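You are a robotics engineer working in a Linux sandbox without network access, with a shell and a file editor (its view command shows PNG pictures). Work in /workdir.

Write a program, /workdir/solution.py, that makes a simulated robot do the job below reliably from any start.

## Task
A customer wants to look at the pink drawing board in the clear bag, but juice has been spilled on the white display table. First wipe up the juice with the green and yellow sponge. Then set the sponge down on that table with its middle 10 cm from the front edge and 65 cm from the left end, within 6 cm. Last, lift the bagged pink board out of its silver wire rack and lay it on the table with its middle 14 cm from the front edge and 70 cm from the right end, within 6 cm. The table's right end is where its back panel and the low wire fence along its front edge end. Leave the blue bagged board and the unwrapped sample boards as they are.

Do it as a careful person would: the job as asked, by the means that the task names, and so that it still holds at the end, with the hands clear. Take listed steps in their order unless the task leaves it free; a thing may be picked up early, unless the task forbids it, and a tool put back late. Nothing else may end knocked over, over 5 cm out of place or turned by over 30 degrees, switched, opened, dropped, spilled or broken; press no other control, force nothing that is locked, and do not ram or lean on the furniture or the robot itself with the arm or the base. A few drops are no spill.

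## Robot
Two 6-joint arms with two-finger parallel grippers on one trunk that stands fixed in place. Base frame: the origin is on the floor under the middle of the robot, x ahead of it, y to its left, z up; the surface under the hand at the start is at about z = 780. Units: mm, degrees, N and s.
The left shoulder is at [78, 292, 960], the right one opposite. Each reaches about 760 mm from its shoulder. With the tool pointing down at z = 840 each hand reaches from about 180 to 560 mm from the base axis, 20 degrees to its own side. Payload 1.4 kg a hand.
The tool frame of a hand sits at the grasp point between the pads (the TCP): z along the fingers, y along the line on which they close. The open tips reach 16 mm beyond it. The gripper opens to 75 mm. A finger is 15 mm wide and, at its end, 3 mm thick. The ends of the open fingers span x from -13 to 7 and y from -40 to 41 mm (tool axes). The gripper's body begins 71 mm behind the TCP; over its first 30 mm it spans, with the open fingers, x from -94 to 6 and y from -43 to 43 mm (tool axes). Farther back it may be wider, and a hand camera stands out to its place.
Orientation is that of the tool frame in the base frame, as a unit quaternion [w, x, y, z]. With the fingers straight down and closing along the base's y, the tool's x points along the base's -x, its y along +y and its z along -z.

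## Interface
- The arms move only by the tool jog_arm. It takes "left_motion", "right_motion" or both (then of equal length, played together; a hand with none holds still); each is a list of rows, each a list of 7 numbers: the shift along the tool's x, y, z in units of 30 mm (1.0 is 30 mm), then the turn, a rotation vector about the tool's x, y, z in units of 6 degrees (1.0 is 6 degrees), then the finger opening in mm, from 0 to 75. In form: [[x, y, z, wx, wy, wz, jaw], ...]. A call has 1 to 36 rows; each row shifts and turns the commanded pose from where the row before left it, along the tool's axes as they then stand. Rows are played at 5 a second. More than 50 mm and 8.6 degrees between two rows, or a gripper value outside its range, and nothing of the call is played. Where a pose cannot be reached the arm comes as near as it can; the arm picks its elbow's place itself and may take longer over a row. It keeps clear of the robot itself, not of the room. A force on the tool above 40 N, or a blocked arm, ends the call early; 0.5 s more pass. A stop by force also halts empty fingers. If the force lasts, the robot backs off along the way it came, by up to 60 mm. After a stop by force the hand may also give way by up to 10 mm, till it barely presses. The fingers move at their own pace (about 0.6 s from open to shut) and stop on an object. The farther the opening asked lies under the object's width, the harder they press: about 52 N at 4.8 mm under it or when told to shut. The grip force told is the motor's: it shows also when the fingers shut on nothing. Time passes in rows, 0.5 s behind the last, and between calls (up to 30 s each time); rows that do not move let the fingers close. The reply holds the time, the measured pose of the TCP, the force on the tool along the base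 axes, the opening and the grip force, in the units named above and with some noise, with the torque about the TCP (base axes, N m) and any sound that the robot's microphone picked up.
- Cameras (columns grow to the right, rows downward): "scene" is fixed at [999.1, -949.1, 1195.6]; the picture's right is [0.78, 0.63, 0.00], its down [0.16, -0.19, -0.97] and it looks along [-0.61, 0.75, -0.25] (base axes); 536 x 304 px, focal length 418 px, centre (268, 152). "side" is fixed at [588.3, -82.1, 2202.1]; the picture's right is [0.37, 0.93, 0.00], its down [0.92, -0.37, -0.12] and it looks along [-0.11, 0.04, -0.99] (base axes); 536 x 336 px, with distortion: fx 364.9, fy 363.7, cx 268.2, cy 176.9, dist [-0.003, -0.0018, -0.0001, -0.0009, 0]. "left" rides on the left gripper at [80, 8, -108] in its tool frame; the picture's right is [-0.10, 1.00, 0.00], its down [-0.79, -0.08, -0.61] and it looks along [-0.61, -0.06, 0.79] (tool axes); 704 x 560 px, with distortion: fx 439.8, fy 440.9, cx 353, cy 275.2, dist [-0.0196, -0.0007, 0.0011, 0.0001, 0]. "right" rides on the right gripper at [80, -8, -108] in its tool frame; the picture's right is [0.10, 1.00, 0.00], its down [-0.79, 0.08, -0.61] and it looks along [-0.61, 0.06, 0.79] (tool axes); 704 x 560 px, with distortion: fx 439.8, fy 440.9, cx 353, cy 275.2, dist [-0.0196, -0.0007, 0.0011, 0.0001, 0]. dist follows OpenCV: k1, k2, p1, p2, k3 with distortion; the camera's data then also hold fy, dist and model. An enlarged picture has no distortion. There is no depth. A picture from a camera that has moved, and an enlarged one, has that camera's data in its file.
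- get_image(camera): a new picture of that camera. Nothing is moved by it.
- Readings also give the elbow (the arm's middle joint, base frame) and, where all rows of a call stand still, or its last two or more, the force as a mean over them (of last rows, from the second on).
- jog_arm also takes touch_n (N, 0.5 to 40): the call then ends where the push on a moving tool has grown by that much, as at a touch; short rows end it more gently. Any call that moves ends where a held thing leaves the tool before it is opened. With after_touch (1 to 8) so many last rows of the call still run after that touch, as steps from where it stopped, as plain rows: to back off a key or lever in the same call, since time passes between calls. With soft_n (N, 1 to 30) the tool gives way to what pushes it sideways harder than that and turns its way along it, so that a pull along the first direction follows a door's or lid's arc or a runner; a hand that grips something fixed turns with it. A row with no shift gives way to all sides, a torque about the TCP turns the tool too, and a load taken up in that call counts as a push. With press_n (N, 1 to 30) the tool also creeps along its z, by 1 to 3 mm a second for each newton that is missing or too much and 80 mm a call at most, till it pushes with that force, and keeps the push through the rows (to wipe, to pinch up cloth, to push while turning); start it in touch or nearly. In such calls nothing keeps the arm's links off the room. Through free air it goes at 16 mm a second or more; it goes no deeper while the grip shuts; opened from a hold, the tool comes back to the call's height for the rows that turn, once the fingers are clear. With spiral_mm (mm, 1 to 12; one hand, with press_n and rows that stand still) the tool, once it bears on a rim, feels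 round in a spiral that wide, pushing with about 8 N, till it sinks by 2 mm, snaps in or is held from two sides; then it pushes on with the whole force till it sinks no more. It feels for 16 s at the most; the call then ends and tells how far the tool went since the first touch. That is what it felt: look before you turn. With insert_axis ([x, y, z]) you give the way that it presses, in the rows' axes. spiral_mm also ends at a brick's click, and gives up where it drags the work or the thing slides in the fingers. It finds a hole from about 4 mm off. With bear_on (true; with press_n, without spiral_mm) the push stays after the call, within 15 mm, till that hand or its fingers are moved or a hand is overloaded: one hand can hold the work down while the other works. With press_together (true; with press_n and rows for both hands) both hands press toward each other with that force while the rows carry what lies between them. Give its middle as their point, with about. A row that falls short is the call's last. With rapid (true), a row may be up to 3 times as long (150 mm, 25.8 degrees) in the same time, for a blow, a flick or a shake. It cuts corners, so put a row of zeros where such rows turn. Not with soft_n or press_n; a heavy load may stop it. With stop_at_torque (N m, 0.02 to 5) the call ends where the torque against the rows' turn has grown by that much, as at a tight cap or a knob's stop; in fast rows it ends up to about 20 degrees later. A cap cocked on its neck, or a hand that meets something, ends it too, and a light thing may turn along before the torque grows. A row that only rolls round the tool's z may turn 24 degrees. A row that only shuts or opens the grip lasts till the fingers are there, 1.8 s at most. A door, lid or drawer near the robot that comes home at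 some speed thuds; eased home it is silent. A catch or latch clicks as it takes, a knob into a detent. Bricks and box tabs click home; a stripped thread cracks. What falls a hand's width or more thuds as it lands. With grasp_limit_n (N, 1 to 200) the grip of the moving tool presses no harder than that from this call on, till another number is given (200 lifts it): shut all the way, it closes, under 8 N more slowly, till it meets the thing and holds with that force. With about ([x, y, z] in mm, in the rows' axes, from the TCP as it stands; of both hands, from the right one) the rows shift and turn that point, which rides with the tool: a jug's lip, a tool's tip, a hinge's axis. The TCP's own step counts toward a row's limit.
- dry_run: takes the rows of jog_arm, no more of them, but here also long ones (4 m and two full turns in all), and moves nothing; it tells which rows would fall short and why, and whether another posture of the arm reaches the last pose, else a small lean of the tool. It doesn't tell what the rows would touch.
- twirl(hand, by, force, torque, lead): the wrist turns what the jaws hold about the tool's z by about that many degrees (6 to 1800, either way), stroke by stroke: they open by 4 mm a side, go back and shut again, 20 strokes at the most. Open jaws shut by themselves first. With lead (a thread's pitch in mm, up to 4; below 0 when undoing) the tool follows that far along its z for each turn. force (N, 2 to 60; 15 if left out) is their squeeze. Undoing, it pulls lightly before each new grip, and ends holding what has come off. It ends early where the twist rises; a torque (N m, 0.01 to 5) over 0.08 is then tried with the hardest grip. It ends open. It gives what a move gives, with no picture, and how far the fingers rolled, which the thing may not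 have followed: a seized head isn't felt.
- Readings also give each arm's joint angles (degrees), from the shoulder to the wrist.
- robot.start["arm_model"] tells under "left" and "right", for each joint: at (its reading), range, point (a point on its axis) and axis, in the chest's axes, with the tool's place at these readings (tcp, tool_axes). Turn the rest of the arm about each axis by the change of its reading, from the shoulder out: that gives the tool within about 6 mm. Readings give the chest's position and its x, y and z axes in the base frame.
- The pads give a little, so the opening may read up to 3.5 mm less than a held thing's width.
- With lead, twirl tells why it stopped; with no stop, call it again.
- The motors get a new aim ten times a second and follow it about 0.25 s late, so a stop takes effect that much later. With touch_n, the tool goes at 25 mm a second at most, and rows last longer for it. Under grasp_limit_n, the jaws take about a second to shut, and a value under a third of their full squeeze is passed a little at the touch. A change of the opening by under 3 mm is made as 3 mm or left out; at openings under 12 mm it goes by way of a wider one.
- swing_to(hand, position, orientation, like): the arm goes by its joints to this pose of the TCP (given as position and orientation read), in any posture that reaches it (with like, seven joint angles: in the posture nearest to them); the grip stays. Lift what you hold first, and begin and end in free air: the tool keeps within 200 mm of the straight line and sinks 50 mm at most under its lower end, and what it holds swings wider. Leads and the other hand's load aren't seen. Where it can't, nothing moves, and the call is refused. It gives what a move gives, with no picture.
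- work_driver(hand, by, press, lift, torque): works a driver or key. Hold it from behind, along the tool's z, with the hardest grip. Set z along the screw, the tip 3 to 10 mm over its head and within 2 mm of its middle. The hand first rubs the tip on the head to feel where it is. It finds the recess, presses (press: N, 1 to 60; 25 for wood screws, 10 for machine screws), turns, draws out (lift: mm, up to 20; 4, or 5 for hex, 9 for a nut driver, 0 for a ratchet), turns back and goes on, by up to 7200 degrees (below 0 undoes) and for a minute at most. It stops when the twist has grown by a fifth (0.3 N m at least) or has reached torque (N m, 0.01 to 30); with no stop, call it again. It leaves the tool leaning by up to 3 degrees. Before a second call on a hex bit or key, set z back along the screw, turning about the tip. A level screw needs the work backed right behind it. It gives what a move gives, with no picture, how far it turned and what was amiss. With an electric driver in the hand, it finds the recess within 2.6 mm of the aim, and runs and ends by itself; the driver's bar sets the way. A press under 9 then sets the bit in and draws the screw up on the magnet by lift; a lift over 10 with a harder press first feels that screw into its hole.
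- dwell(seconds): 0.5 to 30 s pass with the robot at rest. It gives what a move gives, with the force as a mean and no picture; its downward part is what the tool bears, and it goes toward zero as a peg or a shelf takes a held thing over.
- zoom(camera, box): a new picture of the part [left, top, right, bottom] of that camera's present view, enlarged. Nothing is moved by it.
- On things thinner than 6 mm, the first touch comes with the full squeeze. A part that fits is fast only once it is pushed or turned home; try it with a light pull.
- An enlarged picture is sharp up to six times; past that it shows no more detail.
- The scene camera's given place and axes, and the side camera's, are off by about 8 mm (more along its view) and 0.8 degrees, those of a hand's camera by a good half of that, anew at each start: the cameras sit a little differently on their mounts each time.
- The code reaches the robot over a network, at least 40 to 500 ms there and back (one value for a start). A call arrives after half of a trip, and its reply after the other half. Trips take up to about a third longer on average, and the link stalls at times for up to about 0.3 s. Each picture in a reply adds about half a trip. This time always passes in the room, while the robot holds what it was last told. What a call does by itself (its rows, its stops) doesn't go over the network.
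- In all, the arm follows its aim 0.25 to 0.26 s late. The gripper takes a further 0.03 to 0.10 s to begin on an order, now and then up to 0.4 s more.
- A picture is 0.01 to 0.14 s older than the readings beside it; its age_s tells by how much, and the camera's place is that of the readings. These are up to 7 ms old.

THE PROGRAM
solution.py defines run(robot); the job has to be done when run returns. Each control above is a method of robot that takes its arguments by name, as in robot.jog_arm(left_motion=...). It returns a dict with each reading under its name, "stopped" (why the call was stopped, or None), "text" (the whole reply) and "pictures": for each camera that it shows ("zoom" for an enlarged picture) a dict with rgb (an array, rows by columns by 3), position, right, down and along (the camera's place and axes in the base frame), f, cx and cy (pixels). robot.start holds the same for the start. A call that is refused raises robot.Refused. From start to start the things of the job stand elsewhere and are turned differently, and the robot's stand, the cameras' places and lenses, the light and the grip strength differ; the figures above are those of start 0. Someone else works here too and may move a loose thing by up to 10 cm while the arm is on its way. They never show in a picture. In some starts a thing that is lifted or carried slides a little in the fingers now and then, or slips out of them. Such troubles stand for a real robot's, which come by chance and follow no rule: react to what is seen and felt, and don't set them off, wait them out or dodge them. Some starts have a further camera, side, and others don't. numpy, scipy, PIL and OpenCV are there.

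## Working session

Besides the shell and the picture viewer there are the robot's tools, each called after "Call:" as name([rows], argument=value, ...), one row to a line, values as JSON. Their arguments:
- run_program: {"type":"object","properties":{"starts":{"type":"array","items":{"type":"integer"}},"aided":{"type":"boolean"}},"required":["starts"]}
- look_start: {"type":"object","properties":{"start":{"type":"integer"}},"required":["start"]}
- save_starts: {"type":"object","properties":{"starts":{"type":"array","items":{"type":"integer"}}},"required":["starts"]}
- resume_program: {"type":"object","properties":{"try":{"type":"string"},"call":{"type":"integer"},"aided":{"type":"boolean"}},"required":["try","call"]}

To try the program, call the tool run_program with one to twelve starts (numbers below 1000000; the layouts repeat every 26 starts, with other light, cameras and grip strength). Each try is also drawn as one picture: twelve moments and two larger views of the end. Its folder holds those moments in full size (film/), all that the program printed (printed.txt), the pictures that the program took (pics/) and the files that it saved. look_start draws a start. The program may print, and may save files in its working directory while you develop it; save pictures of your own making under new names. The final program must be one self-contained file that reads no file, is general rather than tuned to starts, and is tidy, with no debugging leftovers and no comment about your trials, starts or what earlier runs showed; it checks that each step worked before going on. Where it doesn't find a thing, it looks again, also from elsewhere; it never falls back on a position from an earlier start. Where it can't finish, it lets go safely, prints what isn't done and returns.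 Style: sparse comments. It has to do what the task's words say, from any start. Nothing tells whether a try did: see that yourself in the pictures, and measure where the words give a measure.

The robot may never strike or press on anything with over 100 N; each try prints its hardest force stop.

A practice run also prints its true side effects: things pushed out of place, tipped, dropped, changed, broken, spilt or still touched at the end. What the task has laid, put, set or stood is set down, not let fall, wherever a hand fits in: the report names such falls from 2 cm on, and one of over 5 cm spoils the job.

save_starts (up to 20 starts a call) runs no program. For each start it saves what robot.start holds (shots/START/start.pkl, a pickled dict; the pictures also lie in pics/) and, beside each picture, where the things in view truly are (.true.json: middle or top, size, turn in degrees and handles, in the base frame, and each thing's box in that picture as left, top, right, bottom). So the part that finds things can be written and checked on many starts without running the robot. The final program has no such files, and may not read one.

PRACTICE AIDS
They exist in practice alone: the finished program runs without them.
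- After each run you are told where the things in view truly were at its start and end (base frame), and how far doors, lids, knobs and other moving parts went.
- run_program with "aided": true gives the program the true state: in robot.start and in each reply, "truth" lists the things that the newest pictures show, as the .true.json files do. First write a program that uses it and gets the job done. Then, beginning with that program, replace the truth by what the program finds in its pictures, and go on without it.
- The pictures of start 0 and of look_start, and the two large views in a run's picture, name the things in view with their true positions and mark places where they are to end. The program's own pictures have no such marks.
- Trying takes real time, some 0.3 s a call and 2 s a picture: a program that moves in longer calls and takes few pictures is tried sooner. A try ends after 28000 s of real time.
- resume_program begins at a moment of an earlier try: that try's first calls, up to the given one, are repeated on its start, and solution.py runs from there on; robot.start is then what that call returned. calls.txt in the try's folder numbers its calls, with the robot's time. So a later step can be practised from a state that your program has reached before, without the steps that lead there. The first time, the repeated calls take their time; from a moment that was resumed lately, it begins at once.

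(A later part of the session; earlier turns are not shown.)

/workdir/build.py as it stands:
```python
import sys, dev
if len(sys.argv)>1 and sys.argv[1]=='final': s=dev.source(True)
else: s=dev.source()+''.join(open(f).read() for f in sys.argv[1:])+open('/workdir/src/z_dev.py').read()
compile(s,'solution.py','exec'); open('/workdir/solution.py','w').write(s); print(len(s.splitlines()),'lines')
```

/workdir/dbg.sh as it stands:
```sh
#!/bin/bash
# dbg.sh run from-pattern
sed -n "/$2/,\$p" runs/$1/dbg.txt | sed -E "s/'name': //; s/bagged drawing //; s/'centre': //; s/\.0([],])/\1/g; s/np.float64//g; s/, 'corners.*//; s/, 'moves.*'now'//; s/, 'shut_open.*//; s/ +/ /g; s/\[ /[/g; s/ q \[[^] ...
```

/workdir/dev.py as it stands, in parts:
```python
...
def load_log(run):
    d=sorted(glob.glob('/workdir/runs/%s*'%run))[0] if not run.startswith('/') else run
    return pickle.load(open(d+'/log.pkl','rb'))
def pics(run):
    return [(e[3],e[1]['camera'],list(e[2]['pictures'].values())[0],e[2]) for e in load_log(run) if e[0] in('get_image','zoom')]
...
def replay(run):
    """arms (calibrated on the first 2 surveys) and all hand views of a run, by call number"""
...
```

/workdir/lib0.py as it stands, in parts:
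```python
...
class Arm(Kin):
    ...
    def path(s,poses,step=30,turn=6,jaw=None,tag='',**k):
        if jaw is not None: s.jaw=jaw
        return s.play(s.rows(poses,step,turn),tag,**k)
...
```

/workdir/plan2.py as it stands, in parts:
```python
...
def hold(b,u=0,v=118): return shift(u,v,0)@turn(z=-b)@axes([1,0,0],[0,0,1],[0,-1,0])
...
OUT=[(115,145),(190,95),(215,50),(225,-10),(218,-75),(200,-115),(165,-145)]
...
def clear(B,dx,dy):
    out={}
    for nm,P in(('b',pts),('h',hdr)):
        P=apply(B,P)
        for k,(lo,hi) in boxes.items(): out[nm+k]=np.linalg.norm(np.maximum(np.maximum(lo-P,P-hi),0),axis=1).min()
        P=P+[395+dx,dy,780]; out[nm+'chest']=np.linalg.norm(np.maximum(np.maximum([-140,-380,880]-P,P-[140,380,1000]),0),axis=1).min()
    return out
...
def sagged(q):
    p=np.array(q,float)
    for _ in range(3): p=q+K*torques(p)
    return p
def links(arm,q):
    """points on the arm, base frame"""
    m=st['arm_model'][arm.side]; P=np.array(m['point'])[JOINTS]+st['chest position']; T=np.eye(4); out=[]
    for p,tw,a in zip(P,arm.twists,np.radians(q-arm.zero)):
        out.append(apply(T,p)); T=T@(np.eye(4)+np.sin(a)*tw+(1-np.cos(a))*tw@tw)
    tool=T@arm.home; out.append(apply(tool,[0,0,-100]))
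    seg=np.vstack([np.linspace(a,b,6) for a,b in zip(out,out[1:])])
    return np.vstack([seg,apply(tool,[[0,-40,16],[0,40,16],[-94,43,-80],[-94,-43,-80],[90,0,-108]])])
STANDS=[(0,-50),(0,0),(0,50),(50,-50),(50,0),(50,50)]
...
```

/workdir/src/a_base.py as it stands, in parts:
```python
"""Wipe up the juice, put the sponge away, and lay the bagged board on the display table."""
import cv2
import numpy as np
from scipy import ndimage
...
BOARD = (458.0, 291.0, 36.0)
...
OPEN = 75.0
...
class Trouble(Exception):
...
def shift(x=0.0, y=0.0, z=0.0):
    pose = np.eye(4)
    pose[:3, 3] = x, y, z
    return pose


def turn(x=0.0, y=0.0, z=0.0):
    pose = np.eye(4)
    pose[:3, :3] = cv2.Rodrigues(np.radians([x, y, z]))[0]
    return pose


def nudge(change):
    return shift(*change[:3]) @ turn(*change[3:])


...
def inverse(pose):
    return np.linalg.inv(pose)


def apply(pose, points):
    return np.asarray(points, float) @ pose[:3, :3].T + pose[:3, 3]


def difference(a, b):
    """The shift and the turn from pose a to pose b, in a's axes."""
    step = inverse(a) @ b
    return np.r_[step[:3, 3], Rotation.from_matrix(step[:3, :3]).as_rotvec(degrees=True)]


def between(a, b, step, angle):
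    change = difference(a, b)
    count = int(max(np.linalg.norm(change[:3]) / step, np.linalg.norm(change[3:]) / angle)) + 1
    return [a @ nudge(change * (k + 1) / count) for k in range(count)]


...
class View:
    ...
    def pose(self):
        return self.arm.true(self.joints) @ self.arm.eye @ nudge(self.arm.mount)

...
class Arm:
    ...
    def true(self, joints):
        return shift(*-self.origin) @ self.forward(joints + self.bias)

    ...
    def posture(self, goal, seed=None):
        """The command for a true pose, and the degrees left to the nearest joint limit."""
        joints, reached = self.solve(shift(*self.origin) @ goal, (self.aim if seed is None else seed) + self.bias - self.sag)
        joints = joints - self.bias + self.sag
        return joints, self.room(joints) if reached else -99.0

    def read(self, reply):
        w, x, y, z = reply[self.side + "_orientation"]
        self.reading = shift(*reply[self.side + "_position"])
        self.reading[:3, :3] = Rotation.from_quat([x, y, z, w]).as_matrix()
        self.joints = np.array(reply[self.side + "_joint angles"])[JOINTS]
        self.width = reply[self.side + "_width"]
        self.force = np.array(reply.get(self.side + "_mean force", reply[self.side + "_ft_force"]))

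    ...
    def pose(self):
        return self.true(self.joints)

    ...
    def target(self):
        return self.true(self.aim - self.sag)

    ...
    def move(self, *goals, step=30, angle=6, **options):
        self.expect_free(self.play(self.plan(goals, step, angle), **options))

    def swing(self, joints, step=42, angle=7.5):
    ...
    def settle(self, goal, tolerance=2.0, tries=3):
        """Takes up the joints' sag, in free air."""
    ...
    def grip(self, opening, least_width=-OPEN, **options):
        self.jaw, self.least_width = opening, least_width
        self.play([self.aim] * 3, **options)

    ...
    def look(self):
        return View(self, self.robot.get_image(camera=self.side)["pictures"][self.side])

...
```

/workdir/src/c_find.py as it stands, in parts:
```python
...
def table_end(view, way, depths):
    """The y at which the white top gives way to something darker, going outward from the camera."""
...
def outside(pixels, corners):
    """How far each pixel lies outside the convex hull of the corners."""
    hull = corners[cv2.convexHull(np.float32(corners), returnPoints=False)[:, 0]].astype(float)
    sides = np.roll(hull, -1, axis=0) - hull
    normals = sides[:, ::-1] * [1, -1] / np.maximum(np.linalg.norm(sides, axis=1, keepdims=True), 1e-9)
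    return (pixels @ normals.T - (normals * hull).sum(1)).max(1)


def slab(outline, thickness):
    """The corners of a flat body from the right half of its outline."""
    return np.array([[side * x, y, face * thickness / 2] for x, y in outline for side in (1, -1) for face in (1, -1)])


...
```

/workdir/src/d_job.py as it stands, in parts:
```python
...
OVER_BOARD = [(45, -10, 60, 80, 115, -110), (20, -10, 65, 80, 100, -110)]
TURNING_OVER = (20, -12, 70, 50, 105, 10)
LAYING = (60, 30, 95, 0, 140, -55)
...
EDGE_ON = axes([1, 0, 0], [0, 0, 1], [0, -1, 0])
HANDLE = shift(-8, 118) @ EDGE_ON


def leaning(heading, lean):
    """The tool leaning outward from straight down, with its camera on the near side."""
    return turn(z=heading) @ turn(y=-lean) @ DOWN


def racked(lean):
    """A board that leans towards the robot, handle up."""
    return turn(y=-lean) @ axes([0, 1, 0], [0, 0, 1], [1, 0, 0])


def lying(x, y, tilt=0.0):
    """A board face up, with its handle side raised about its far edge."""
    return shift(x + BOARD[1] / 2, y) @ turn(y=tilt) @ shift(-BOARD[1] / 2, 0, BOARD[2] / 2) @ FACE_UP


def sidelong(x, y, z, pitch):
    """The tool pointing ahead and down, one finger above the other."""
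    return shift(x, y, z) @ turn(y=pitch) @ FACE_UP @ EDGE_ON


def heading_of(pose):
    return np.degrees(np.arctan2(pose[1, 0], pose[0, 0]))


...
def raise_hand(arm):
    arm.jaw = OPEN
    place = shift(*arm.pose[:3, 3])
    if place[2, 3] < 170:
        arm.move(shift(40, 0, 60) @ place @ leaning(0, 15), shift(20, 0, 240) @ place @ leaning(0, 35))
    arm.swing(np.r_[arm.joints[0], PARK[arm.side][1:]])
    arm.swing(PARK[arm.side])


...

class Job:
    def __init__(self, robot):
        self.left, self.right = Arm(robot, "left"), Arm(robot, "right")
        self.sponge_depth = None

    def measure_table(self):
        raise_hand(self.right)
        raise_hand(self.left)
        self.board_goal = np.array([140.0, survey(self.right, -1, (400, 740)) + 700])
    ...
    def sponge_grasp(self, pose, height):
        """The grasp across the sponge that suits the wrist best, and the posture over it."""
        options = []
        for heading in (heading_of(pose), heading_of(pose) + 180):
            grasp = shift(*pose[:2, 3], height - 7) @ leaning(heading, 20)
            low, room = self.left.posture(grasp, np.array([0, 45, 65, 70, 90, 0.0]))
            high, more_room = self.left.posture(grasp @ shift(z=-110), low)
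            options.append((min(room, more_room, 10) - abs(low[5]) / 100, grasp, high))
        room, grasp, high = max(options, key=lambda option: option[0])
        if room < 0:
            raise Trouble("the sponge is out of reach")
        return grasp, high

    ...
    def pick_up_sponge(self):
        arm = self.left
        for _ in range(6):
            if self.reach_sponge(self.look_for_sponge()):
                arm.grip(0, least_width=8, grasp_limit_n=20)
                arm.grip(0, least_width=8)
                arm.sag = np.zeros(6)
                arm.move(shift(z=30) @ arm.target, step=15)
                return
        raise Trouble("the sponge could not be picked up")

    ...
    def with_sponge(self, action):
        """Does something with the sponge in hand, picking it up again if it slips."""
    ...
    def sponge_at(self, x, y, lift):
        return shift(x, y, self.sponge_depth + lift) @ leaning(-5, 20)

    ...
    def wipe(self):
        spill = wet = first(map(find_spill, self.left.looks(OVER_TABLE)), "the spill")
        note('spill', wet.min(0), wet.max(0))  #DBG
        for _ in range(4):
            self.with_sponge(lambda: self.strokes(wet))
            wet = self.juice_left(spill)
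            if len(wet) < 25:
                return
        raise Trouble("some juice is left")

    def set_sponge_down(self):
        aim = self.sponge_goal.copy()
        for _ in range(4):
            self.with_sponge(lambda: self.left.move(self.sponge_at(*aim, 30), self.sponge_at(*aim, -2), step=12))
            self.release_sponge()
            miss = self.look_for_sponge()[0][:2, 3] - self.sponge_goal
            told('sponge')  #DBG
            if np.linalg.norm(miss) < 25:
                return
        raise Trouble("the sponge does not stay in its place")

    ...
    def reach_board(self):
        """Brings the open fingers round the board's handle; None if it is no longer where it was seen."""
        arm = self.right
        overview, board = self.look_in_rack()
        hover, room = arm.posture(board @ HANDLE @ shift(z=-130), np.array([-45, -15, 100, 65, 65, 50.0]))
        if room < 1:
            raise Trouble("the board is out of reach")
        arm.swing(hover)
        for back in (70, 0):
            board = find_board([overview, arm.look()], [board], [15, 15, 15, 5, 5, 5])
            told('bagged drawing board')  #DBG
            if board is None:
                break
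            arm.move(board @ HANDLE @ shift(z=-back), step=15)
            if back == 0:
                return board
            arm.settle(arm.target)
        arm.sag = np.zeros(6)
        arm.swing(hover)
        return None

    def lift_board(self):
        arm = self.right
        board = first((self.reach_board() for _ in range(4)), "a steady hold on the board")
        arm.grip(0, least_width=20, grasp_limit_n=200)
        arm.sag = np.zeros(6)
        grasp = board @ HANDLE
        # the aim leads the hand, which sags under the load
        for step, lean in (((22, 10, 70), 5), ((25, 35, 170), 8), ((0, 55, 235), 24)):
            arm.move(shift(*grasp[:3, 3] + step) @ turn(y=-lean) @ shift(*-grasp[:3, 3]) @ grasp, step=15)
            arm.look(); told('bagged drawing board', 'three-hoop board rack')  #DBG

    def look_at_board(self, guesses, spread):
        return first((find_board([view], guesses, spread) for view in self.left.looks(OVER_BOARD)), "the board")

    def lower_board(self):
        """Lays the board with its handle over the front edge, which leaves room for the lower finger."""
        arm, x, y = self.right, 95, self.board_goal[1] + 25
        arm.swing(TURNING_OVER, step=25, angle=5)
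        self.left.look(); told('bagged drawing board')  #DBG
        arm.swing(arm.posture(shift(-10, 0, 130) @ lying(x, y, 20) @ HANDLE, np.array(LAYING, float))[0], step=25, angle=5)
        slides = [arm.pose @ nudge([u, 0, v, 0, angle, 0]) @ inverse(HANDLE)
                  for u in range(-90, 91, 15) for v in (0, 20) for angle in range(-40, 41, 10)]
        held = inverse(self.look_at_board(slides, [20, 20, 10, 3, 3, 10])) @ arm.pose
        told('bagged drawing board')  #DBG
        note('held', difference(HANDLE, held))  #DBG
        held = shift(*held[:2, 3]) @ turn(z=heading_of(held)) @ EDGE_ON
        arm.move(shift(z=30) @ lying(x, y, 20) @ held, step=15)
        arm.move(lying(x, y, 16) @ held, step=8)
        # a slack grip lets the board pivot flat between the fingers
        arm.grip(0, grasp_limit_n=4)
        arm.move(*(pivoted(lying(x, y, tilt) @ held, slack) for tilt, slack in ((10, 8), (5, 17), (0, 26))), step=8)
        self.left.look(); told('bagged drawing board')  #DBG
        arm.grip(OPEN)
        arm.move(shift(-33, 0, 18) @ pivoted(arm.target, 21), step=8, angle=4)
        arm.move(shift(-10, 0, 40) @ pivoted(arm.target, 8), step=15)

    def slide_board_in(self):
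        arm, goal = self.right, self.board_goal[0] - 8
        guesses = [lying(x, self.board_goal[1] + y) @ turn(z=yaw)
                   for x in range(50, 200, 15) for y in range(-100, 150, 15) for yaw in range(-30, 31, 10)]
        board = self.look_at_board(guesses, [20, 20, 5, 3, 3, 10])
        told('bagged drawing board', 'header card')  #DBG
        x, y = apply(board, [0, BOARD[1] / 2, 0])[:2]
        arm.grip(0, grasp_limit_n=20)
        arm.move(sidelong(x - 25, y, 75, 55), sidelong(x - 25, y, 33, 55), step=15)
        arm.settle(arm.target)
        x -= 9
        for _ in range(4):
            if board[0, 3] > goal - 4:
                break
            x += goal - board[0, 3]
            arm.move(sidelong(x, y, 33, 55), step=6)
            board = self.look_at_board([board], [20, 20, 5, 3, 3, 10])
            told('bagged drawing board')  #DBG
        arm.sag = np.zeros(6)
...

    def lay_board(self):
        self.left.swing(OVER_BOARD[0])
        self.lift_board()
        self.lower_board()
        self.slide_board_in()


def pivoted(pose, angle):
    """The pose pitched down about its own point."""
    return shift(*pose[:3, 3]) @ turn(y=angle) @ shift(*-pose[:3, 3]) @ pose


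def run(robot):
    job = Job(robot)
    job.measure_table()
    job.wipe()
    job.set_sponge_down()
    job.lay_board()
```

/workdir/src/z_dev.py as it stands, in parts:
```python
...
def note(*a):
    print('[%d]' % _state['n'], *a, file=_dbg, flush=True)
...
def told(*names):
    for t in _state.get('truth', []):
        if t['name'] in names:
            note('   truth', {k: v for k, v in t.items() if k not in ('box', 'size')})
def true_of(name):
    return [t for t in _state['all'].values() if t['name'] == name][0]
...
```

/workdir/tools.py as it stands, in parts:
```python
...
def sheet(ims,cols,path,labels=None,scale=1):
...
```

```bash
cd /workdir && cp src/d_job.py /tmp/d_job_v1.py && python - <<'E'
s=open('src/d_job.py').read()
def rep(a,b):
    global s
    assert s.count(a)==1,a
    s=s.replace(a,b)
rep('''HANDLE = shift(-8, 118) @ EDGE_ON
''','''GRASP_DEPTH = 55
HANDLE = shift(-8, BOARD[1] / 2 - GRASP_DEPTH) @ EDGE_ON
''')
rep('shift(40, 0, 60) @ place @ leaning(0, 15), shift(20, 0, 240) @ place @ leaning(0, 35)','shift(35, 0, 60) @ place @ leaning(0, 15), shift(0, 0, 220) @ place @ leaning(0, 45)')
rep('''def heading_of(pose):''','''def pivoted(pose, angle):
    """The pose pitched down about its own point."""
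    return shift(*pose[:3, 3]) @ turn(y=angle) @ shift(*-pose[:3, 3]) @ pose


def heading_of(pose):''')
i=s.index('def pivoted(pose, angle):',s.index('class Job')); j=s.index('def run(robot)'); s=s[:i]+s[j:]
rep('''        for heading in (heading_of(pose), heading_of(pose) + 180):
            grasp = shift(*pose[:2, 3], height - 7) @ leaning(heading, 20)
            low, room = self.left.posture(grasp, np.array([0, 45, 65, 70, 90, 0.0]))
            high, more_room = self.left.posture(grasp @ shift(z=-110), low)
            options.append((min(room, more_room, 10) - abs(low[5]) / 100, grasp, high))
        room, grasp, high = max(options, key=lambda option: option[0])
        if room < 0:
''','''        for heading, roll in product((heading_of(pose), heading_of(pose) + 180), (0, 10, -10, 20, -20)):
            grasp = shift(*pose[:2, 3], height - 9 + abs(roll) / 3) @ leaning(heading, SPONGE_LEAN) @ turn(x=roll)
            low, room = self.left.posture(grasp, np.array([0, 45, 65, 70, 90, 0.0]))
            high, more_room = self.left.posture(grasp @ shift(z=-110), low)
            options.append((min(room, more_room, 5) - abs(roll) / 8 - abs(low[5]) / 100, grasp, high))
        merit, grasp, high = max(options, key=lambda option: option[0])
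        if merit < -2:
''')
rep("GRASP_DEPTH = 55\n","SPONGE_LEAN = 30\nGRASP_DEPTH = 55\n")
rep("leaning(-5, 20)","leaning(-10, SPONGE_LEAN)")
rep("arm.move(shift(z=30) @ arm.target, step=15)\n                return","arm.move(shift(max(60 - arm.target[0, 3], 0), 0, 30) @ arm.target, step=15)\n                return")
rep('''        aim = self.sponge_goal.copy()
        for _ in range(4):
            self.with_sponge(lambda: self.left.move(self.sponge_at(*aim, 30), self.sponge_at(*aim, -2), step=12))
''','''        for _ in range(4):
            self.with_sponge(lambda: self.left.move(*(self.sponge_at(*self.sponge_goal, z) for z in (30, -2)), step=12))
''')
rep("board @ HANDLE @ shift(z=-130)","board @ HANDLE @ shift(z=-GRASP_DEPTH - 103)")
rep("for back in (70, 0):","for back in (GRASP_DEPTH + 43, 0):")
rep('''        grasp = board @ HANDLE
''','''        grasp = board @ HANDLE
        inhand(arm)  #DBG
''')
rep("arm.look(); told('bagged drawing board', 'three-hoop board rack')  #DBG","inhand(arm)  #DBG")
i=s.index('    def lower_board(self):'); j=s.index('    def lay_board(self):')
s=s[:i]+'''    def lower_board(self):
        """Lays the board with its handle over the front edge, which leaves room for the lower finger."""
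        arm, x, y = self.right, HANDLE[1, 3] - 23, self.board_goal[1] + 30
        arm.swing(TURNING_OVER, step=25, angle=5)
        inhand(arm)  #DBG
        arm.swing(arm.posture(shift(-10, 0, 130) @ lying(x, y, 20) @ HANDLE, np.array(LAYING, float))[0], step=25, angle=5)
        inhand(arm)  #DBG
        slides = [arm.pose @ nudge([u, 0, v, 0, angle, 0]) @ inverse(HANDLE)
                  for u in range(-90, 91, 15) for v in (0, 20, 40) for angle in range(-40, 41, 10)]
        held = inverse(self.look_at_board(slides, [20, 20, 10, 3, 3, 10])) @ arm.pose
        told('bagged drawing board')  #DBG
        note('held', difference(HANDLE, held))  #DBG
        held, x = shift(*held[:2, 3]) @ turn(z=heading_of(held)) @ EDGE_ON, held[1, 3] - 23
        arm.move(shift(z=30) @ lying(x, y, 20) @ held, step=15)
        arm.move(lying(x, y, 16) @ held, step=8)
        inhand(arm)  #DBG
        # a slack grip lets the board pivot flat between the fingers
        arm.grip(0, grasp_limit_n=4)
        arm.move(*(pivoted(lying(x, y, tilt) @ held, slack) for tilt, slack in ((10, 7), (5, 13), (-1.5, 21))), step=8)
        self.left.look(); told('bagged drawing board')  #DBG
        arm.grip(OPEN)
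        flat = arm.target
        arm.move(*(shift(back, 0, up) @ pivoted(flat, angle) for back, up, angle in ((-47, 10, 13), (-65, 22, 23))), step=8, angle=4)
        arm.move(shift(-72, 0, 70) @ pivoted(flat, 33), step=15)

    def slide_board_in(self):
        """Pushes the board in by its edge, on a line through its centre of weight."""
        arm, goal = self.right, self.board_goal - [12, 0]
        guesses = [lying(x, goal[1] + y) @ turn(z=yaw)
                   for x in range(35, 200, 15) for y in range(-100, 150, 15) for yaw in range(-30, 31, 10)]
        board = self.look_at_board(guesses, [20, 20, 5, 3, 3, 10])
        told('bagged drawing board', 'header card')  #DBG
        slope = np.clip((goal[1] - board[1, 3]) / max(goal[0] - board[0, 3], 1), -0.45, 0.45)
        way, yaw = np.array([1, slope]), heading_of(board) + 90
        offset = HANDLE[0, 3] + slope * BOARD[1] / 2 - np.radians(-yaw) * BOARD[1] / 2 - np.clip(5 * yaw, -30, 30)
        tip = apply(board, [offset, BOARD[1] / 2, 0])[:2] - [9, 0]
        arm.grip(0, grasp_limit_n=20)
        arm.move(sidelong(*tip - 16 * way, 75, 55), sidelong(*tip - 16 * way, 33, 55), step=15)
        arm.settle(arm.target)
        for _ in range(4):
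            if board[0, 3] > goal[0] - 5:
                break
            tip += (goal[0] - board[0, 3]) * way
            arm.move(sidelong(*tip, 33, 55), step=6)
            board = self.look_at_board([shift(*share * (goal - board[:2, 3])) @ board for share in (0, 0.5, 1)], [20, 20, 5, 3, 3, 10])
            told('bagged drawing board')  #DBG
        arm.sag = np.zeros(6)
        arm.move(sidelong(*tip - [35, 0], 50, 55), sidelong(*tip - [35, 0], 180, 55))
        arm.swing(TURNING_OVER)
        board = self.look_at_board([board], [20, 20, 5, 3, 3, 10])
        told('bagged drawing board', 'header card', 'sponge')  #DBG
        if np.linalg.norm(board[:2, 3] - self.board_goal) > 50:
            raise Trouble("the board lies off its place")

'''+s[j:]
open('src/d_job.py','w').write(s)
s=open('src/a_base.py').read()
s=s.replace('import cv2\n','from itertools import product\n\nimport cv2\n',1)
open('src/a_base.py','w').write(s)
s=open('src/z_dev.py').read()
s=s.replace('def true_of(name):','''def inhand(arm):
    arm.look()
    for t in _state.get('truth', []):
        if t['name'] == 'bagged drawing board':
            note('   inhand', apply(inverse(arm.reading), t['centre']), 'w', arm.width, t['centre'], t.get('yaw'), t.get('tilt'), t.get('foot_top_z'))
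def true_of(name):''')
open('src/z_dev.py','w').write(s)
E
cat > /tmp/s4.py <<'E'
import sys; sys.path.insert(0,'/workdir')
import plan2
from plan2 import *
surf=np.vstack([[[u,v,0] for u in np.arange(-225,226,15) for v in np.arange(-145,146,15) if outside(np.array([[u,v]],float),slab(OUT,36)[:,:2])[0]<1],hdr])
for v in (118,90):
    H=plan2.H=hold(0,-8,v); worst={}; lift={}; room=99
    for dx,dy in STANDS:
        R.origin=Lf.origin=np.array([395+dx,dy,780.]); g=shift(23,-422,128)@racked(38)@H
        q,r=R.posture(g,np.array([-20,0,100,40,90,85.])); last=g; Q=[]; room=min(room,r)
        for k,(d,lean) in enumerate((((22, 10, 70), 5), ((25, 35, 170), 8), ((0, 55, 235), 24))):
            goal=shift(*g[:3,3]+d)@turn(y=-lean)@shift(*-g[:3,3])@g
            for p in between(last,goal,20,4):
                q,r=R.posture(p,q); room=min(room,r)
                if k: Q.append(q)
            last=goal
        q5,r5=R.posture(shift(-10,0,130)@lying(v-23,30,20)@H,np.array(LAYING,float)); room=min(room,r5)
        W=[q,np.array(TURNING_OVER,float),q5]
        LL=links(Lf,np.array(OVER_BOARD[0],float))
        for out,qs in((lift,Q),(worst,[x for a,b in zip(W,W[1:]) for x in np.linspace(a,b,12)])):
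            for f in qs:
                B=R.true(sagged(f))@inverse(H); c=clear(B,dx,dy); P=apply(B,surf)+R.origin
                c['left']=np.linalg.norm(LL[:,None]-P[None],axis=2).min(); c['own']=np.linalg.norm(links(R,sagged(f))[:27,None]-P[None],axis=2).min()
                for k,x in c.items(): out[k]=min(out.get(k,999),x)
    print(v,'room',round(room,1),'\n  lift',{k:int(v) for k,v in lift.items() if v<130},'\n  swing',{k:int(v) for k,v in worst.items() if v<130})
E
python /tmp/s4.py; python build.py
```

```text
118 room 19.1 
  lift {'btable': 53, 'bhoop1': 65, 'bhoop2': 23, 'bhoop3': 117, 'bfence': 68, 'bstack': 66, 'htable': 10, 'hhoop1': 79, 'hhoop2': 108, 'hfence': 2, 'hstack': 0} 
  swing {'btable': 61, 'bgift': 53, 'bsample': 82, 'bhoop1': 119, 'bhoop2': 74, 'bfence': 75, 'htable': 27, 'hsample': 95, 'hhoop1': 106, 'hhoop2': 81, 'hstack': 37}
90 room 26.0 
  lift {'btable': 55, 'bhoop1': 68, 'bhoop2': 22, 'bhoop3': 116, 'bfence': 72, 'bstack': 66, 'htable': 12, 'hhoop1': 79, 'hhoop2': 109, 'hfence': 5, 'hstack': 0, 'own': 104} 
  swing {'btable': 69, 'bgift': 77, 'bsample': 105, 'bhoop1': 124, 'bhoop2': 74, 'bfence': 79, 'htable': 35, 'hsample': 118, 'hhoop1': 104, 'hhoop2': 84, 'hstack': 38, 'left': 125, 'own': 102}
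921 lines
```

```bash
cd /workdir && python - <<'E'
s=open('src/d_job.py').read()
a="offset = HANDLE[0, 3] + slope * BOARD[1] / 2 - np.radians(-yaw) * BOARD[1] / 2 - np.clip(5 * yaw, -30, 30)"
assert a in s
s=s.replace(a,"offset = np.clip(HANDLE[0, 3] + slope * BOARD[1] / 2 - 7 * yaw, -100, 100)")
open('src/d_job.py','w').write(s)
E
python build.py
cat > sum.py <<'E'
import sys,glob,re
from dev import *
for d in sorted(glob.glob('/workdir/runs/%s*'%sys.argv[1]),key=lambda d:int(d.split('start')[-1])):
    t=open(d+'/dbg.txt').read(); L=load_log(d); T={}
    for e in L:
        r=e[1] if e[0]=='start' else e[2]
        if isinstance(r,dict):
            for x in r.get('truth',[]): T[x['name']]=x
    c=lambda n:np.array(T[n].get('centre',T[n].get('top')))[:2]
    o=c('display table front')-[140,400] if 'display table front' in T else None
    ends=re.findall(r'goals (\[.*\]) (\[.*\])',t); g=[np.array(x.strip('[]').split(),float)[1] for x in ends[0]] if ends else [np.nan]*2
    print(d.split('start')[-1],'cost',re.findall(r'cost (\S+)',t),end=' ')
    if o is not None:
        print('stand',o-[395,0],'enderr',np.round(np.array(g)-o[1]-[450,0]),'sponge',c('sponge')-o-[100,450],'board',c('bagged drawing board')-o-[140,0],T['bagged drawing board'].get('yaw'),end=' ')
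    print('slips',t.count('SLIPPED'),'wet',re.findall(r'wet (\d+)',t),'inhand',[int(float(x.split()[2])) for x in re.findall(r'inhand \[(.*?)\]',t)],'rot',[x.split()[4] for x in re.findall(r'held \[(.*?)\]',t)],re.findall(r'\n\S*(?:Trouble|Slipped|Error|Refused): (.*)',t),'stops',len(re.findall(r"play .*(stopped|out of reach)",t)))
E
```

```text
921 lines
```

Call:
run_program(starts=[3,14,10,8], aided=true)

```text
start 3: the program ran to its end; ended at 206 s after 121 calls; force stops 0; side effects: none; picture: runs/016_start3/film.png
truly, at the start (base frame, mm): sponge middle [435.0, 353.0, 796.0]; display table front top [535.0, 450.0, 780.0], turned -90.0 degrees; bagged drawing board middle [418.0, -372.0, 908.0], turned -90.0 degrees; three-hoop board rack middle [583.0, -416.0, 864.0], turned -90.0 degrees; small gift box lid middle [770.0, 25.0, 848.0], turned -86.0 degrees; small gift box middle [770.0, 25.0, 819.0], turned -86.0 degrees; carded letter set middle [406.0, -58.0, 524.0], turned -90.0 degrees; carded letter set middle [393.0, -54.0, 524.0], turned -90.0 degrees; carded letter set middle [381.0, -50.0, 524.0], turned -90.0 degrees; carded letter set middle [368.0, -58.0, 524.0], turned -90.0 degrees; carded letter set middle [356.0, -54.0, 524.0], turned -90.0 degrees; carded letter set middle [343.0, -50.0, 524.0], turned -90.0 degrees; header card middle [421.0, -624.0, 922.0], turned to 14.2 degrees (shut 0.0, open 90.0)
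truly, at the end (base frame, mm): sponge middle [507.0, 518.0, 796.0]; display table front top [535.0, 450.0, 780.0], turned -90.0 degrees; bagged drawing board middle [467.0, 92.0, 798.0], turned 92.0 degrees; header card middle [447.0, 344.0, 794.0], turned to 0.8 degrees (shut 0.0, open 90.0); leaf picture middle [359.0, 265.0, 534.0], turned -90.0 degrees; leaf picture middle [343.0, 270.0, 534.0], turned -90.0 degrees; leaf picture middle [374.0, 260.0, 534.0], turned -90.0 degrees; leaf picture middle [390.0, 270.0, 534.0], turned -90.0 degrees; leaf picture middle [405.0, 265.0, 534.0], turned -90.0 degrees; carded letter set middle [343.0, -50.0, 524.0], turned -90.0 degrees; carded letter set middle [356.0, -54.0, 524.0], turned -90.0 degrees; carded letter set middle [381.0, -50.0, 524.0], turned -90.0 degrees; carded letter set middle [368.0, -58.0, 524.0], turned -90.0 degrees; carded letter set middle [393.0, -54.0, 524.0], turned -90.0 degrees; carded letter set middle [406.0, -58.0, 524.0], turned -90.0 degrees
truly, parts that move: header card turns from 0 (shut) to 90 (open) degrees: 14.2 at the start, -71.9 to 14.2 on the way, 0.8 at the end; eraser slider slides from 0 (shut) to 250 (open) mm: 0 at the start, 0 to 0 on the way, 0 at the end; doodle pad slider slides from 0 (shut) to 126 (open) mm: 0 at the start, 0 to 0 on the way, 0 at the end; eighth counting bead slides from 0 (shut) to 49 (open) mm: 0 at the start, 0 to 0 on the way, 0 at the end; seventh counting bead slides from 0 (shut) to 49 (open) mm: 0 at the start, 0 to 0 on the way, 0 at the end
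 ~~~~~~~~~~~~~~~~~~~^^
  File "solution.py", line 848, in slide_board_in
    arm.move(sidelong(*tip - 16 * way, 75, 55), sidelong(*tip - 16 * way, 33, 55), step=15)
    ~~~~~~~~^^^^^^^^^^^^^^^^^^^^^^^^^^^^^^^^^^^^^^^^^^^^^^^^^^^^^^^^^^^^^^^^^^^^^^^^^^^^^^^
  File "solution.py", line 232, in move
    self.expect_free(self.play(self.plan(goals, step, angle), **options))
                               ~~~~~~~~~^^^^^^^^^^^^^^^^^^^^
  File "solution.py", line 226, in plan
    raise Trouble("a pose is out of the %s arm's reach" % self.side)
<run_path>.Trouble: a pose is out of the right arm's reach

start 14: the program ran to its end; ended at 199 s after 121 calls; force stops 0; side effects: none; picture: runs/016_start14/film.png
truly, at the start (base frame, mm): sponge middle [506.0, 294.0, 796.0]; display table front top [585.0, 350.0, 780.0], turned -90.0 degrees; bagged drawing board middle [468.0, -472.0, 908.0], turned -90.0 degrees
truly, at the end (base frame, mm): sponge middle [550.0, 399.0, 796.0]; display table front top [585.0, 350.0, 780.0], turned -90.0 degrees; bagged drawing board middle [575.0, -20.0, 798.0], turned 89.0 degrees
truly, parts that move: header card turns from 0 (shut) to 90 (open) degrees: 14.2 at the start, -57.3 to 40 on the way, 0.8 at the end; eraser slider slides from 0 (shut) to 250 (open) mm: 0 at the start, 0 to 0 on the way, 0 at the end; doodle pad slider slides from 0 (shut) to 126 (open) mm: 0 at the start, 0 to 0 on the way, 0 at the end; eighth counting bead slides from 0 (shut) to 49 (open) mm: 0 at the start, 0 to 0 on the way, 0 at the end

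start 10: the program ran to its end; ended at 224 s after 131 calls; force stops 0; side effects: none; picture: runs/016_start10/film.png
truly, at the start (base frame, mm): sponge middle [489.0, 256.0, 796.0]; display table front top [535.0, 400.0, 780.0], turned -90.0 degrees; bagged drawing board middle [418.0, -422.0, 908.0], turned -90.0 degrees
truly, at the end (base frame, mm): sponge middle [506.0, 451.0, 796.0]; display table front top [535.0, 400.0, 780.0], turned -90.0 degrees; bagged drawing board middle [526.0, 28.0, 798.0], turned 90.0 degrees
truly, parts that move: header card turns from 0 (shut) to 90 (open) degrees: 14.2 at the start, -76.5 to 15 on the way, 0.8 at the end; eraser slider slides from 0 (shut) to 250 (open) mm: 0 at the start, 0 to 0 on the way, 0 at the end; doodle pad slider slides from 0 (shut) to 126 (open) mm: 0 at the start, 0 to 0 on the way, 0 at the end; eighth counting bead slides from 0 (shut) to 49 (open) mm: 0 at the start, 0 to 0 on the way, 0 at the end

start 8: the program ran to its end; ended at 320 s after 207 calls; force stops 0; side effects: none; picture: runs/016_start8/film.png
truly, at the start (base frame, mm): sponge middle [442.0, 285.0, 796.0]; display table front top [535.0, 400.0, 780.0], turned -90.0 degrees; bagged drawing board middle [418.0, -422.0, 908.0], turned -90.0 degrees
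truly, at the end (base frame, mm): sponge middle [503.0, 448.0, 796.0]; display table front top [535.0, 400.0, 780.0], turned -90.0 degrees; bagged drawing board middle [525.0, 42.0, 798.0], turned 89.0 degrees
truly, parts that move: header card turns from 0 (shut) to 90 (open) degrees: 14.2 at the start, -78.4 to 14.6 on the way, 0.8 at the end; eraser slider slides from 0 (shut) to 250 (open) mm: 0 at the start, 0 to 0 on the way, 0 at the end; doodle pad slider slides from 0 (shut) to 126 (open) mm: 0 at the start, 0 to 0 on the way, 0 at the end
```

```bash
cd /workdir && python sum.py 016; grep unreach runs/016_start3/dbg.txt; ./dbg.sh 016_start10 "grasp_limit_n.: 200" 170 | grep -v "left play\|header"
```

```text
3 cost ['28.4', '18.6', '46.7'] stand [ 0. 50.] enderr [-6.  4.] sponge [12. 18.] board [-68.  42.] 92.0 slips 0 wet ['0'] inhand [92, 92, 92, 91, 88, 88, 87] rot ['-2.9'] ["a pose is out of the right arm's reach"] stops 0
8 cost ['61.5', '74.6', '129.3'] stand [0. 0.] enderr [ 4. 22.] sponge [ 8. -2.] board [-10.  42.] 89.0 slips 5 wet ['0'] inhand [78, 78, 78, 72, 79, 82, 81] rot ['-2.6'] [] stops 0
10 cost ['31.2', '19.8'] stand [0. 0.] enderr [ 1. 16.] sponge [11.  1.] board [-9. 28.] 90.0 slips 1 wet ['0'] inhand [87, 88, 87, 85, 86, 91, 94] rot ['-3.5'] [] stops 0
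14 cost ['15.2', '31.6'] stand [ 50. -50.] enderr [-4. 11.] sponge [ 5. -1.] board [-10.  30.] 89.0 slips 0 wet ['0'] inhand [107, 109, 114, 117, 114, 120, 120] rot ['-1.1'] [] stops 0
[121] unreachable [-104.8  181.4   75. ] [ 74.5  76.4  18.   76.2 121.9 -16.5] -99.0
[94] right play 3 {'grasp_limit_n': 200} p [-25.1 -427.2 200.3] err [-0.3 0.5 1.6 0.2 0.1 -0.1] F [-1.4 -0.5 1.4] w 35.4 
[95] inhand [6. 2.6 87.5] w 35.4 [417, -422, 908] -90.0 129 [783, 1032]
[96] right play 6 p [-19.6 -417.7 241.2] err [-0.8 -31.3 12.4 6.6 0. 1.7] F [0.7 0. -8.6] w 35.4 
[97] inhand [6.5 1.3 88.4] w 35.4 [419, -411, 946] -91.0 127 [813, 1078]
[98] right play 7 p [-13.1 -393.6 340.8] err [-1.6 -29.7 13.5 6.7 0.1 1.4] F [-2.1 1.4 -9.7] w 35.4 
[99] inhand [4.3 2. 87.9] w 35.4 [426, -388, 1049] -91.0 130 [922, 1177]
[100] right play 5 p [-34. -375.2 403.3] err [-3.3 -32.4 9.6 7.9 -0.8 2.4] F [2. -1.8 0.3] w 35.4 
[101] inhand [6. 3.9 85.7] w 35.4 [420, -368, 1129] -92.0 145 [1024, 1234]
[102] right play 19 p [11.4 -206. 465. ] err [46.7 -5.7 3.3 1. 10. -2.5] F [0. -1.2 -4.4] w 35.4 
[103] inhand [7.7 4.5 86.1] w 35.4 [466, -204, 1193] -2.0 93 [922, 1464]
[104] right play 21 p [-16.9 56.7 200.3] err [-3.1 27.1 5.3 -5.8 -2.5 -2.4] F [0.4 1.9 -1.9] w 35.4 
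[105] inhand [14.4 3.9 91.8] w 35.4 [461, 42, 938] 90.0 25 [845, 1031]
[107] board [66.9 41.9 162.2] axes [0. -57.2 2.7] [-24.6 -2.4 -51.7] misfit 2.4 score 0.81
[107] truth {'board', [461, 42, 938], 'yaw': 90, 'tilt': 25, 'foot_top_z': [844, 1031]}
[107] held [-5.1 1.1 -1.8 -0.3 -3.5 -0.1]
[108] right play 7 p [-7.4 61.6 114.4] err [-2.8 14.7 0.3 -3. -1.5 -0.5] F [-2.8 -1.4 -0.2] w 35.4 
[109] right play 6 p [-8.3 63.1 85.5] err [-4.4 -2.7 0. -0.3 -1.1 0.8] F [-1. -0.2 1. ] w 35.4 
[110] inhand [16.1 0.4 94.6] w 35.4 [481, 56, 836] 91.0 16 [780, 892]
[111] right play 3 {'grasp_limit_n': 4} p [-9.3 63. 82.8] err [-4.3 0.1 -0.2 -0.5 -1.1 0.8] F [-0.7 -0.7 0.5] w 35.5 
[112] right play 11 p [-20.9 58.5 27.3] err [0.1 -15.5 -2.8 2.7 1.6 0.6] F [0.2 0.9 1.5] w 47.6 
[113] truth {'board', [474, 52, 803], 'yaw': 92, 'tilt': 2, 'foot_top_z': [780, 826]}
[114] text ['the right forearm leant on something, up to 5 N']
[114] right play 3 p [-21.7 62.3 19.5] err [-3.6 -7.9 -0.7 1.2 -0. 1. ] F [0. -0.2 1.5] w 74.6 
[115] text ['the right wrist leant on something, up to 8 N']
[115] right play 10 p [-87.9 54.5 27. ] err [4.5 4.6 4.6 0.1 0.9 -0.6] F [0.8 -2.2 -3.1] w 74.6 
[116] right play 4 p [-96.6 55.8 74.7] err [3.2 5.3 4.7 -0.1 0.8 -0.9] F [-0.5 -4.1 -2.1] w 74.6 
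[118] board [72.6 52.6 30.6] axes [2.8 -57.2 -2.5] [-0.1 2.5 -57.2] misfit 1.1 score 0.95
[118] truth {'board', [470, 50, 798], 'yaw': 92, 'tilt': 0, 'foot_top_z': [780, 816]}
[119] right play 3 {'grasp_limit_n': 20} p [-96.1 56.8 77.4] err [2.1 3.2 2.9 -0.2 0.6 -0.4] F [-0.1 0.7 -1.4] w 0.0 
[120] right play 9 p [-100.9 147.4 40.2] err [-2. -5.3 -5.1 0.4 -0.8 0.3] F [0.7 0. 1.6] w 0.0 
[121] right play 1 p [-102.1 144. 31.8] err [1.4 0.6 1. 0. 0.2 0.1] F [-0.2 0.7 1.8] w 0.0 
[122] right play 14 p [-40.1 113.8 17. ] err [-0.5 16.8 7.7 -1.3 0.9 -0.9] F [0.2 7.5 -0.8] w 0.0 
[124] board [112.5 37.4 29.7] axes [1.3 -57.2 -2.6] [-0.2 2.6 -57.2] misfit 1.4 score 0.9
[124] truth {'board', [511, 34, 798], 'yaw': 90, 'tilt': 0, 'foot_top_z': [780, 816]}
[125] right play 3 p [-24.2 106.6 16.5] err [-0.4 16.8 8.4 -1.3 0.9 -0.8] F [2.3 10.8 -2.3] w 0.0 
[127] board [128.4 31.3 29.2] axes [0.9 -57.2 -2.4] [-0.4 2.4 -57.2] misfit 1.1 score 0.88
[127] truth {'board', [526, 28, 798], 'yaw': 90, 'tilt': 0, 'foot_top_z': [780, 816]}
[128] right play 7 p [-50.2 104.9 167.4] err [1.3 7.1 10.4 -1. 0.6 -0.7] F [0.9 -0.4 -4.2] w 0.0 
[129] right play 14 p [24. -204.7 508.3] err [1.9 -0.3 2.5 0.1 0.4 -0.4] F [2. 2.7 6.9] w 0.0 
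[131] board [127.6 31.2 29.8] axes [1.2 -57.2 -2.7] [0. 2.7 -57.2] misfit 1.0 score 0.88
[131] truth {'sponge', [506, 451, 796]
[131] truth {'board', [526, 28, 798], 'yaw': 90, 'tilt': 0, 'foot_top_z': [780, 816]}
[131] cpu 5.140019475
```

```bash
cd /workdir && grep -c "leant" runs/01[346]*/dbg.txt; grep -h "leant" runs/01[346]*/dbg.txt; python -c "
from dev import *
P=[p for p in pics('016_start10') if p[1]=='right']
print([p[0] for p in P])
sheet([P[i][2]['rgb'] for i in (0,1)],2,'/workdir/view/a.png',[P[i][0] for i in (0,1)],1.0)
"
```

```text
runs/013_start0/dbg.txt:0
runs/013_start4/dbg.txt:0
runs/014_start1/dbg.txt:0
runs/014_start10/dbg.txt:0
runs/014_start11/dbg.txt:0
runs/014_start12/dbg.txt:0
runs/014_start14/dbg.txt:0
runs/014_start15/dbg.txt:0
runs/014_start2/dbg.txt:0
runs/014_start3/dbg.txt:0
runs/014_start5/dbg.txt:0
runs/014_start7/dbg.txt:0
runs/014_start8/dbg.txt:0
runs/014_start9/dbg.txt:0
runs/016_start10/dbg.txt:2
runs/016_start14/dbg.txt:0
runs/016_start3/dbg.txt:0
runs/016_start8/dbg.txt:1
[114]    text ['the right forearm leant on something, up to 5 N']
[115]    text ['the right wrist leant on something, up to 8 N']
[189]    text ['the right wrist leant on something, up to 6 N']
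[6, 8, 10, 12, 14, 16, 18, 20, 22, 78, 87, 89, 92, 95, 97, 99, 101, 103, 105, 110]
```

View /workdir/view/a.png

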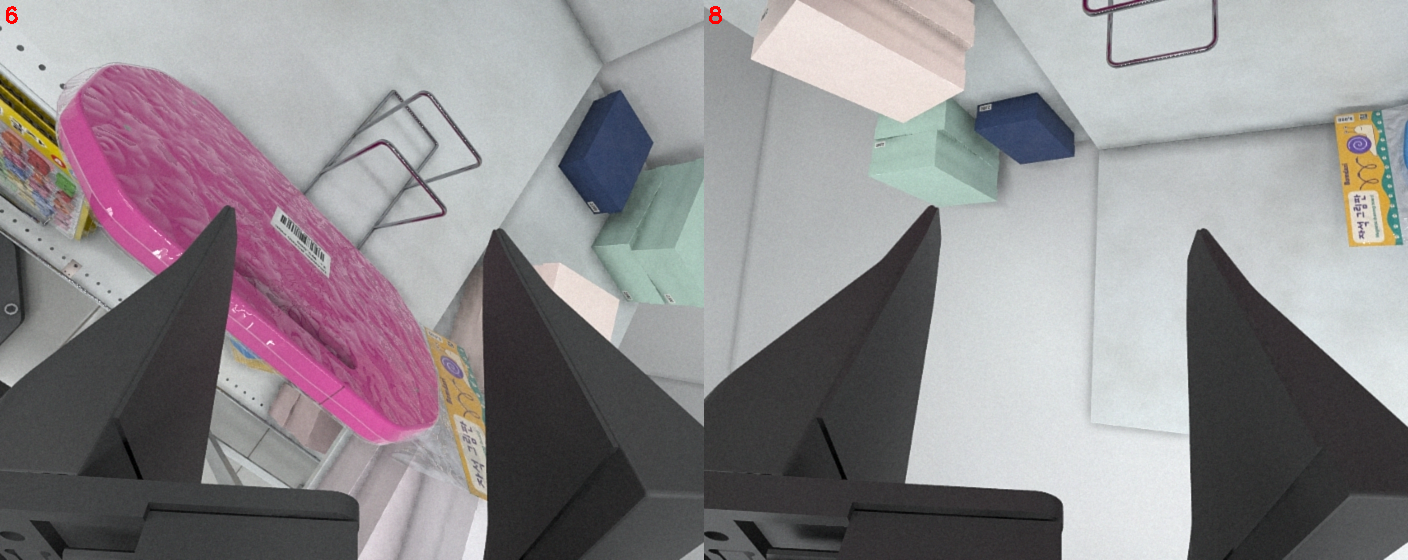

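```bash
cd /workdir && cat > /tmp/e1.py <<'E'
import sys; sys.path.insert(0,'/workdir')
from dev import *
import dev, io, contextlib
out=[]
for d in sorted(glob.glob('/workdir/runs/01[46]*')):
    L=load_log(d); T={}
    for e in L:
        r=e[1] if e[0]=='start' else e[2]
        if isinstance(r,dict):
            for x in r.get('truth',[]): T[x['name']]=x
    if len(L)<40: continue
    o=np.array(T['display table front']['top'])[:2]-[140,400]
    arms,V,_=replay(d); a=arms['right']; vs=[v for v in V.values() if v.arm is a]
    res=[]
    for v in vs[:2]:
        e=[table_end(v,-1,b) for b in((150,250),(250,400),(400,570),(570,740))]
        res.append(np.array([np.nan if x is None else x-o[1]+700 for x in e]))
    print(d[-8:],o,'front err',round(a.origin[0]-o[0],1),'rise',round(a.origin[2]-780,1),res[0],res[1],vs[0].pose[:3,3],vs[1].pose[:3,3],'bias',a.bias)
E
python /tmp/e1.py
```

```text
4_start1 [445.   0.] front err 9.1 rise -7.3 [295.8 297.8   1.8   3.8] [-235.2  192.8  280.8    4.8] [-134.8 -317.2  571.5] [-218.4 -380.2  457. ] bias [ 0.6  0.6  0.1 -2.7  0.9  0.4]
_start10 [395.   0.] front err -2.3 rise -13.0 [300.1 300.1  14.1  16.1] [-282.8   11.2   15.2   19.2] [ -70.  -322.9  550.6] [-143.2 -393.8  456. ] bias [ 0.5  1.1  1.4 -2.6  0.1  1.4]
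_start14 [445. -50.] front err -24.9 rise -3.8 [292.8 294.8   6.8  10.8] [290.2 296.2   8.2  14.2] [-104.7 -310.2  539.9] [-203.8 -390.8  450.4] bias [ 0.3  0.9  1.1  4.2  1.8 -2.4]
_start15 [395.   0.] front err 17.5 rise -7.7 [297.1 299.1   5.1   5.1] [  nan -88.2   7.8   9.8] [ -88.1 -317.9  574.6] [-174.3 -383.2  455. ] bias [ 0.7  0.7  0.5 -5.2  1.7  3. ]
4_start2 [445.   0.] front err 13.3 rise -7.4 [296.8 298.8   0.8   0.8] [-200.1    1.9  283.9    1.9] [-139.5 -316.2  576.5] [-224.7 -377.1  458.1] bias [ 1.1  0.1  0.9 -4.5  1.6  3.7]
4_start5 [395.   0.] front err -12.5 rise -6.4 [292.2 294.2   4.2   6.2] [-80.1 291.9 281.9   9.9] [ -69.2 -304.8  556.4] [-164.7 -389.1  451.2] bias [ 0.6  0.5  1.2  0.9  0.9 -0.9]
4_start8 [395.   0.] front err 16.7 rise -14.2 [299.6 301.6  17.6  21.6] [ nan  nan 24.7 28.7] [ -86.5 -327.4  574.1] [-159.6 -394.3  459.6] bias [ 0.2  2.2  0.7 -6.8 -0.7  2.3]
4_start9 [395.  50.] front err -9.1 rise -3.7 [296. 296.   2.   4.] [-249.4  146.6    4.6    4.6] [ -70.6 -317.   548.7] [-156.1 -382.4  455.2] bias [ 1.3 -0.   1.1  0.5  2.9  2. ]
_start10 [395.   0.] front err -2.6 rise -12.9 [298.7 298.7  12.7  16.7] [-289.5   12.5   14.5   20.5] [ -69.6 -322.3  550.3] [-142.6 -394.5  456.3] bias [ 0.6  1.1  1.4 -2.5  0.1  1.3]
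_start14 [445. -50.] front err -25.0 rise -4.4 [292.8 292.8   6.8  10.8] [290.3 298.3  10.3  14.3] [-104.  -310.2  539.9] [-202.7 -390.7  450.7] bias [ 0.5  0.9  1.2  4.   1.9 -2.3]
6_start3 [395.  50.] front err -0.3 rise -7.5 [295.2 301.2   5.2   5.2] [nan 1.8 3.8 5.8] [ -86.1 -315.8  561.8] [-163.4 -387.2  462. ] bias [ 1.1  0.4  0.8 -1.8  1.8 -0.9]
6_start8 [395.   0.] front err 16.2 rise -14.3 [300.4 302.4  18.4  20.4] [nan nan 24. 28.] [ -86.6 -326.6  572.3] [-161.8 -395.   458.7] bias [ 0.2  1.9  1.2 -7.  -0.6  2.2]
```

```bash
cd /workdir && for s in 8 10; do echo == $s; grep "left play\|SLIP\|text" runs/016_start$s/dbg.txt | sed -n '/grasp_limit_n.: 20}/,$p' | grep -v "w 7[45]" | sed -E "s/ +/ /g; s/ err \[[^]]*\]//; s/ q \[[^]]*\]//; s/ F \[[^]]*\]//; s/ \{\}//; s/left play //; s/\{'grasp_limit_n': 20\}/G/; s/\.[0-9]([] ])/\1/g" | cut -c1-130 | head -52 | paste - - ; done; grep -h "SLIP" -B1 runs/016_start8/dbg.txt | head -3; python - <<'E'
from dev import *
L=load_log('016_start8')
print([(e[3],e[2]['left_width'],e[2]['left_gripper_force']) for e in L[1:] if e[0]=='jog_arm' and 'left_motion' in e[1] and e[2]['left_width']<70][:14])
E
```

```text
== 8
[64] 3 G p [ 52 290 27] w 22 	[65] 3 p [ 53 290 27] w 20 
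[66] 3 p [ 56. 290 46] w 16 	[67] 8 p [ 82 242 52] w 4 
[67] SLIPPED sponge	[78] 3 G p [ 91 252 27] w 23 
[79] 3 p [ 92 253 28] w 20 	[80] 3 p [ 84 254 46] w 18 
[81] 1 p [ 83 241 48] w 8 	[82] 20 p [85 83 46] w 4 
[82] SLIPPED sponge	[94] 3 G p [89 96 27] w 19 
[95] 3 p [90. 96 27] w 19 	[96] 3 p [ 82 100 42. ] w 12 
[97] 5 p [ 84 240 51] w 3 	[97] SLIPPED sponge
[108] 3 G p [ 92 254 26] w 23 	[109] 3 p [ 93 253 27] w 20 
[110] 2 p [ 84. 254 43] w 13 	[111] 1 p [ 85 243 51] w 5 
[111] SLIPPED sponge	[123] 3 G p [ 90 256 26] w 22 
[124] 3 p [ 90 255 26] w 20 	[125] 3 p [ 83 257. 44] w 14 
[126] 1 p [ 83 242 50] w 4 	[126] SLIPPED sponge
[139] 3 G p [ 84 259. 24] w 24 	[140] 3 p [ 85 258 24] w 22 
[141] 2 p [ 76 259 41] w 21 	[142] 1 p [ 79 242 46] w 20 
[143] 20 p [82 81 44] w 20 	[144] 6 p [ 96 241 49] w 20 
[145] 20 p [95. 82 45] w 20 	[146] 6 p [109 240 50. ] w 20 
[147] 20 p [107 82 44] w 20 	[148] 6 p [122 241 49] w 20 
[149] 19 p [121 81 43. ] w 20 	[150] 13 p [ 97 451 56] w 20 
[154] 4 p [103 455 32. ] w 20 	[189] text ['the right wrist leant on something, up to 6 N']
== 10
[48] 3 G p [ 98 258 26] w 23 	[49] 3 p [ 99 258 28] w 22 
[50] 3 p [ 92 258 44] w 20 	[51] 2 p [ 88 242 48] w 16 
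[52] 19 p [89 87 46] w 3 	[52] SLIPPED sponge
[65] 3 G p [88 69 27] w 22 	[66] 3 p [89 70 27] w 22 
[67] 3 p [81 74 41] w 21 	[68] 6 p [ 87 239 49] w 21 
[69] 19 p [86 88 44] w 21 	[70] 6 p [ 99 241. 48] w 21 
[71] 19 p [98 90 42. ] w 21 	[72] 6 p [111 240 48. ] w 21 
[73] 19 p [111 89 43] w 20 	[74] 6 p [125 240 46] w 20 
[75] 19 p [125 92. 40] w 20 	[76] 13 p [102 452 53] w 20 
[80] 4 p [107 454 31] w 20 	[114] text ['the right forearm leant on something, up to 5 N']
[115] text ['the right wrist leant on something, up to 8 N']	
[67] left play 8 {} p [ 82.2 242.9  52.8] err [ 2.7  0.4 -1.3  0.1  0.1  0.4] q [  8.4  18.  120.    5.8  89.3  -1.8] F [-2.7  1.3  1. ] w 4.0 
[67] SLIPPED sponge
--
[(64, 22.3, 15.0), (65, 20.8, 16.5), (66, 16.7, 9.2), (67, 4.0, 17.7), (78, 23.2, 13.7), (79, 20.5, 15.8), (80, 18.0, 15.7), (81, 8.4, 5.9), (82, 4.7, 16.0), (94, 19.8, 16.0), (95, 19.8, 16.1), (96, 12.4, 4.5), (97, 3.4, 18.6), (108, 23.2, 13.6)]
```

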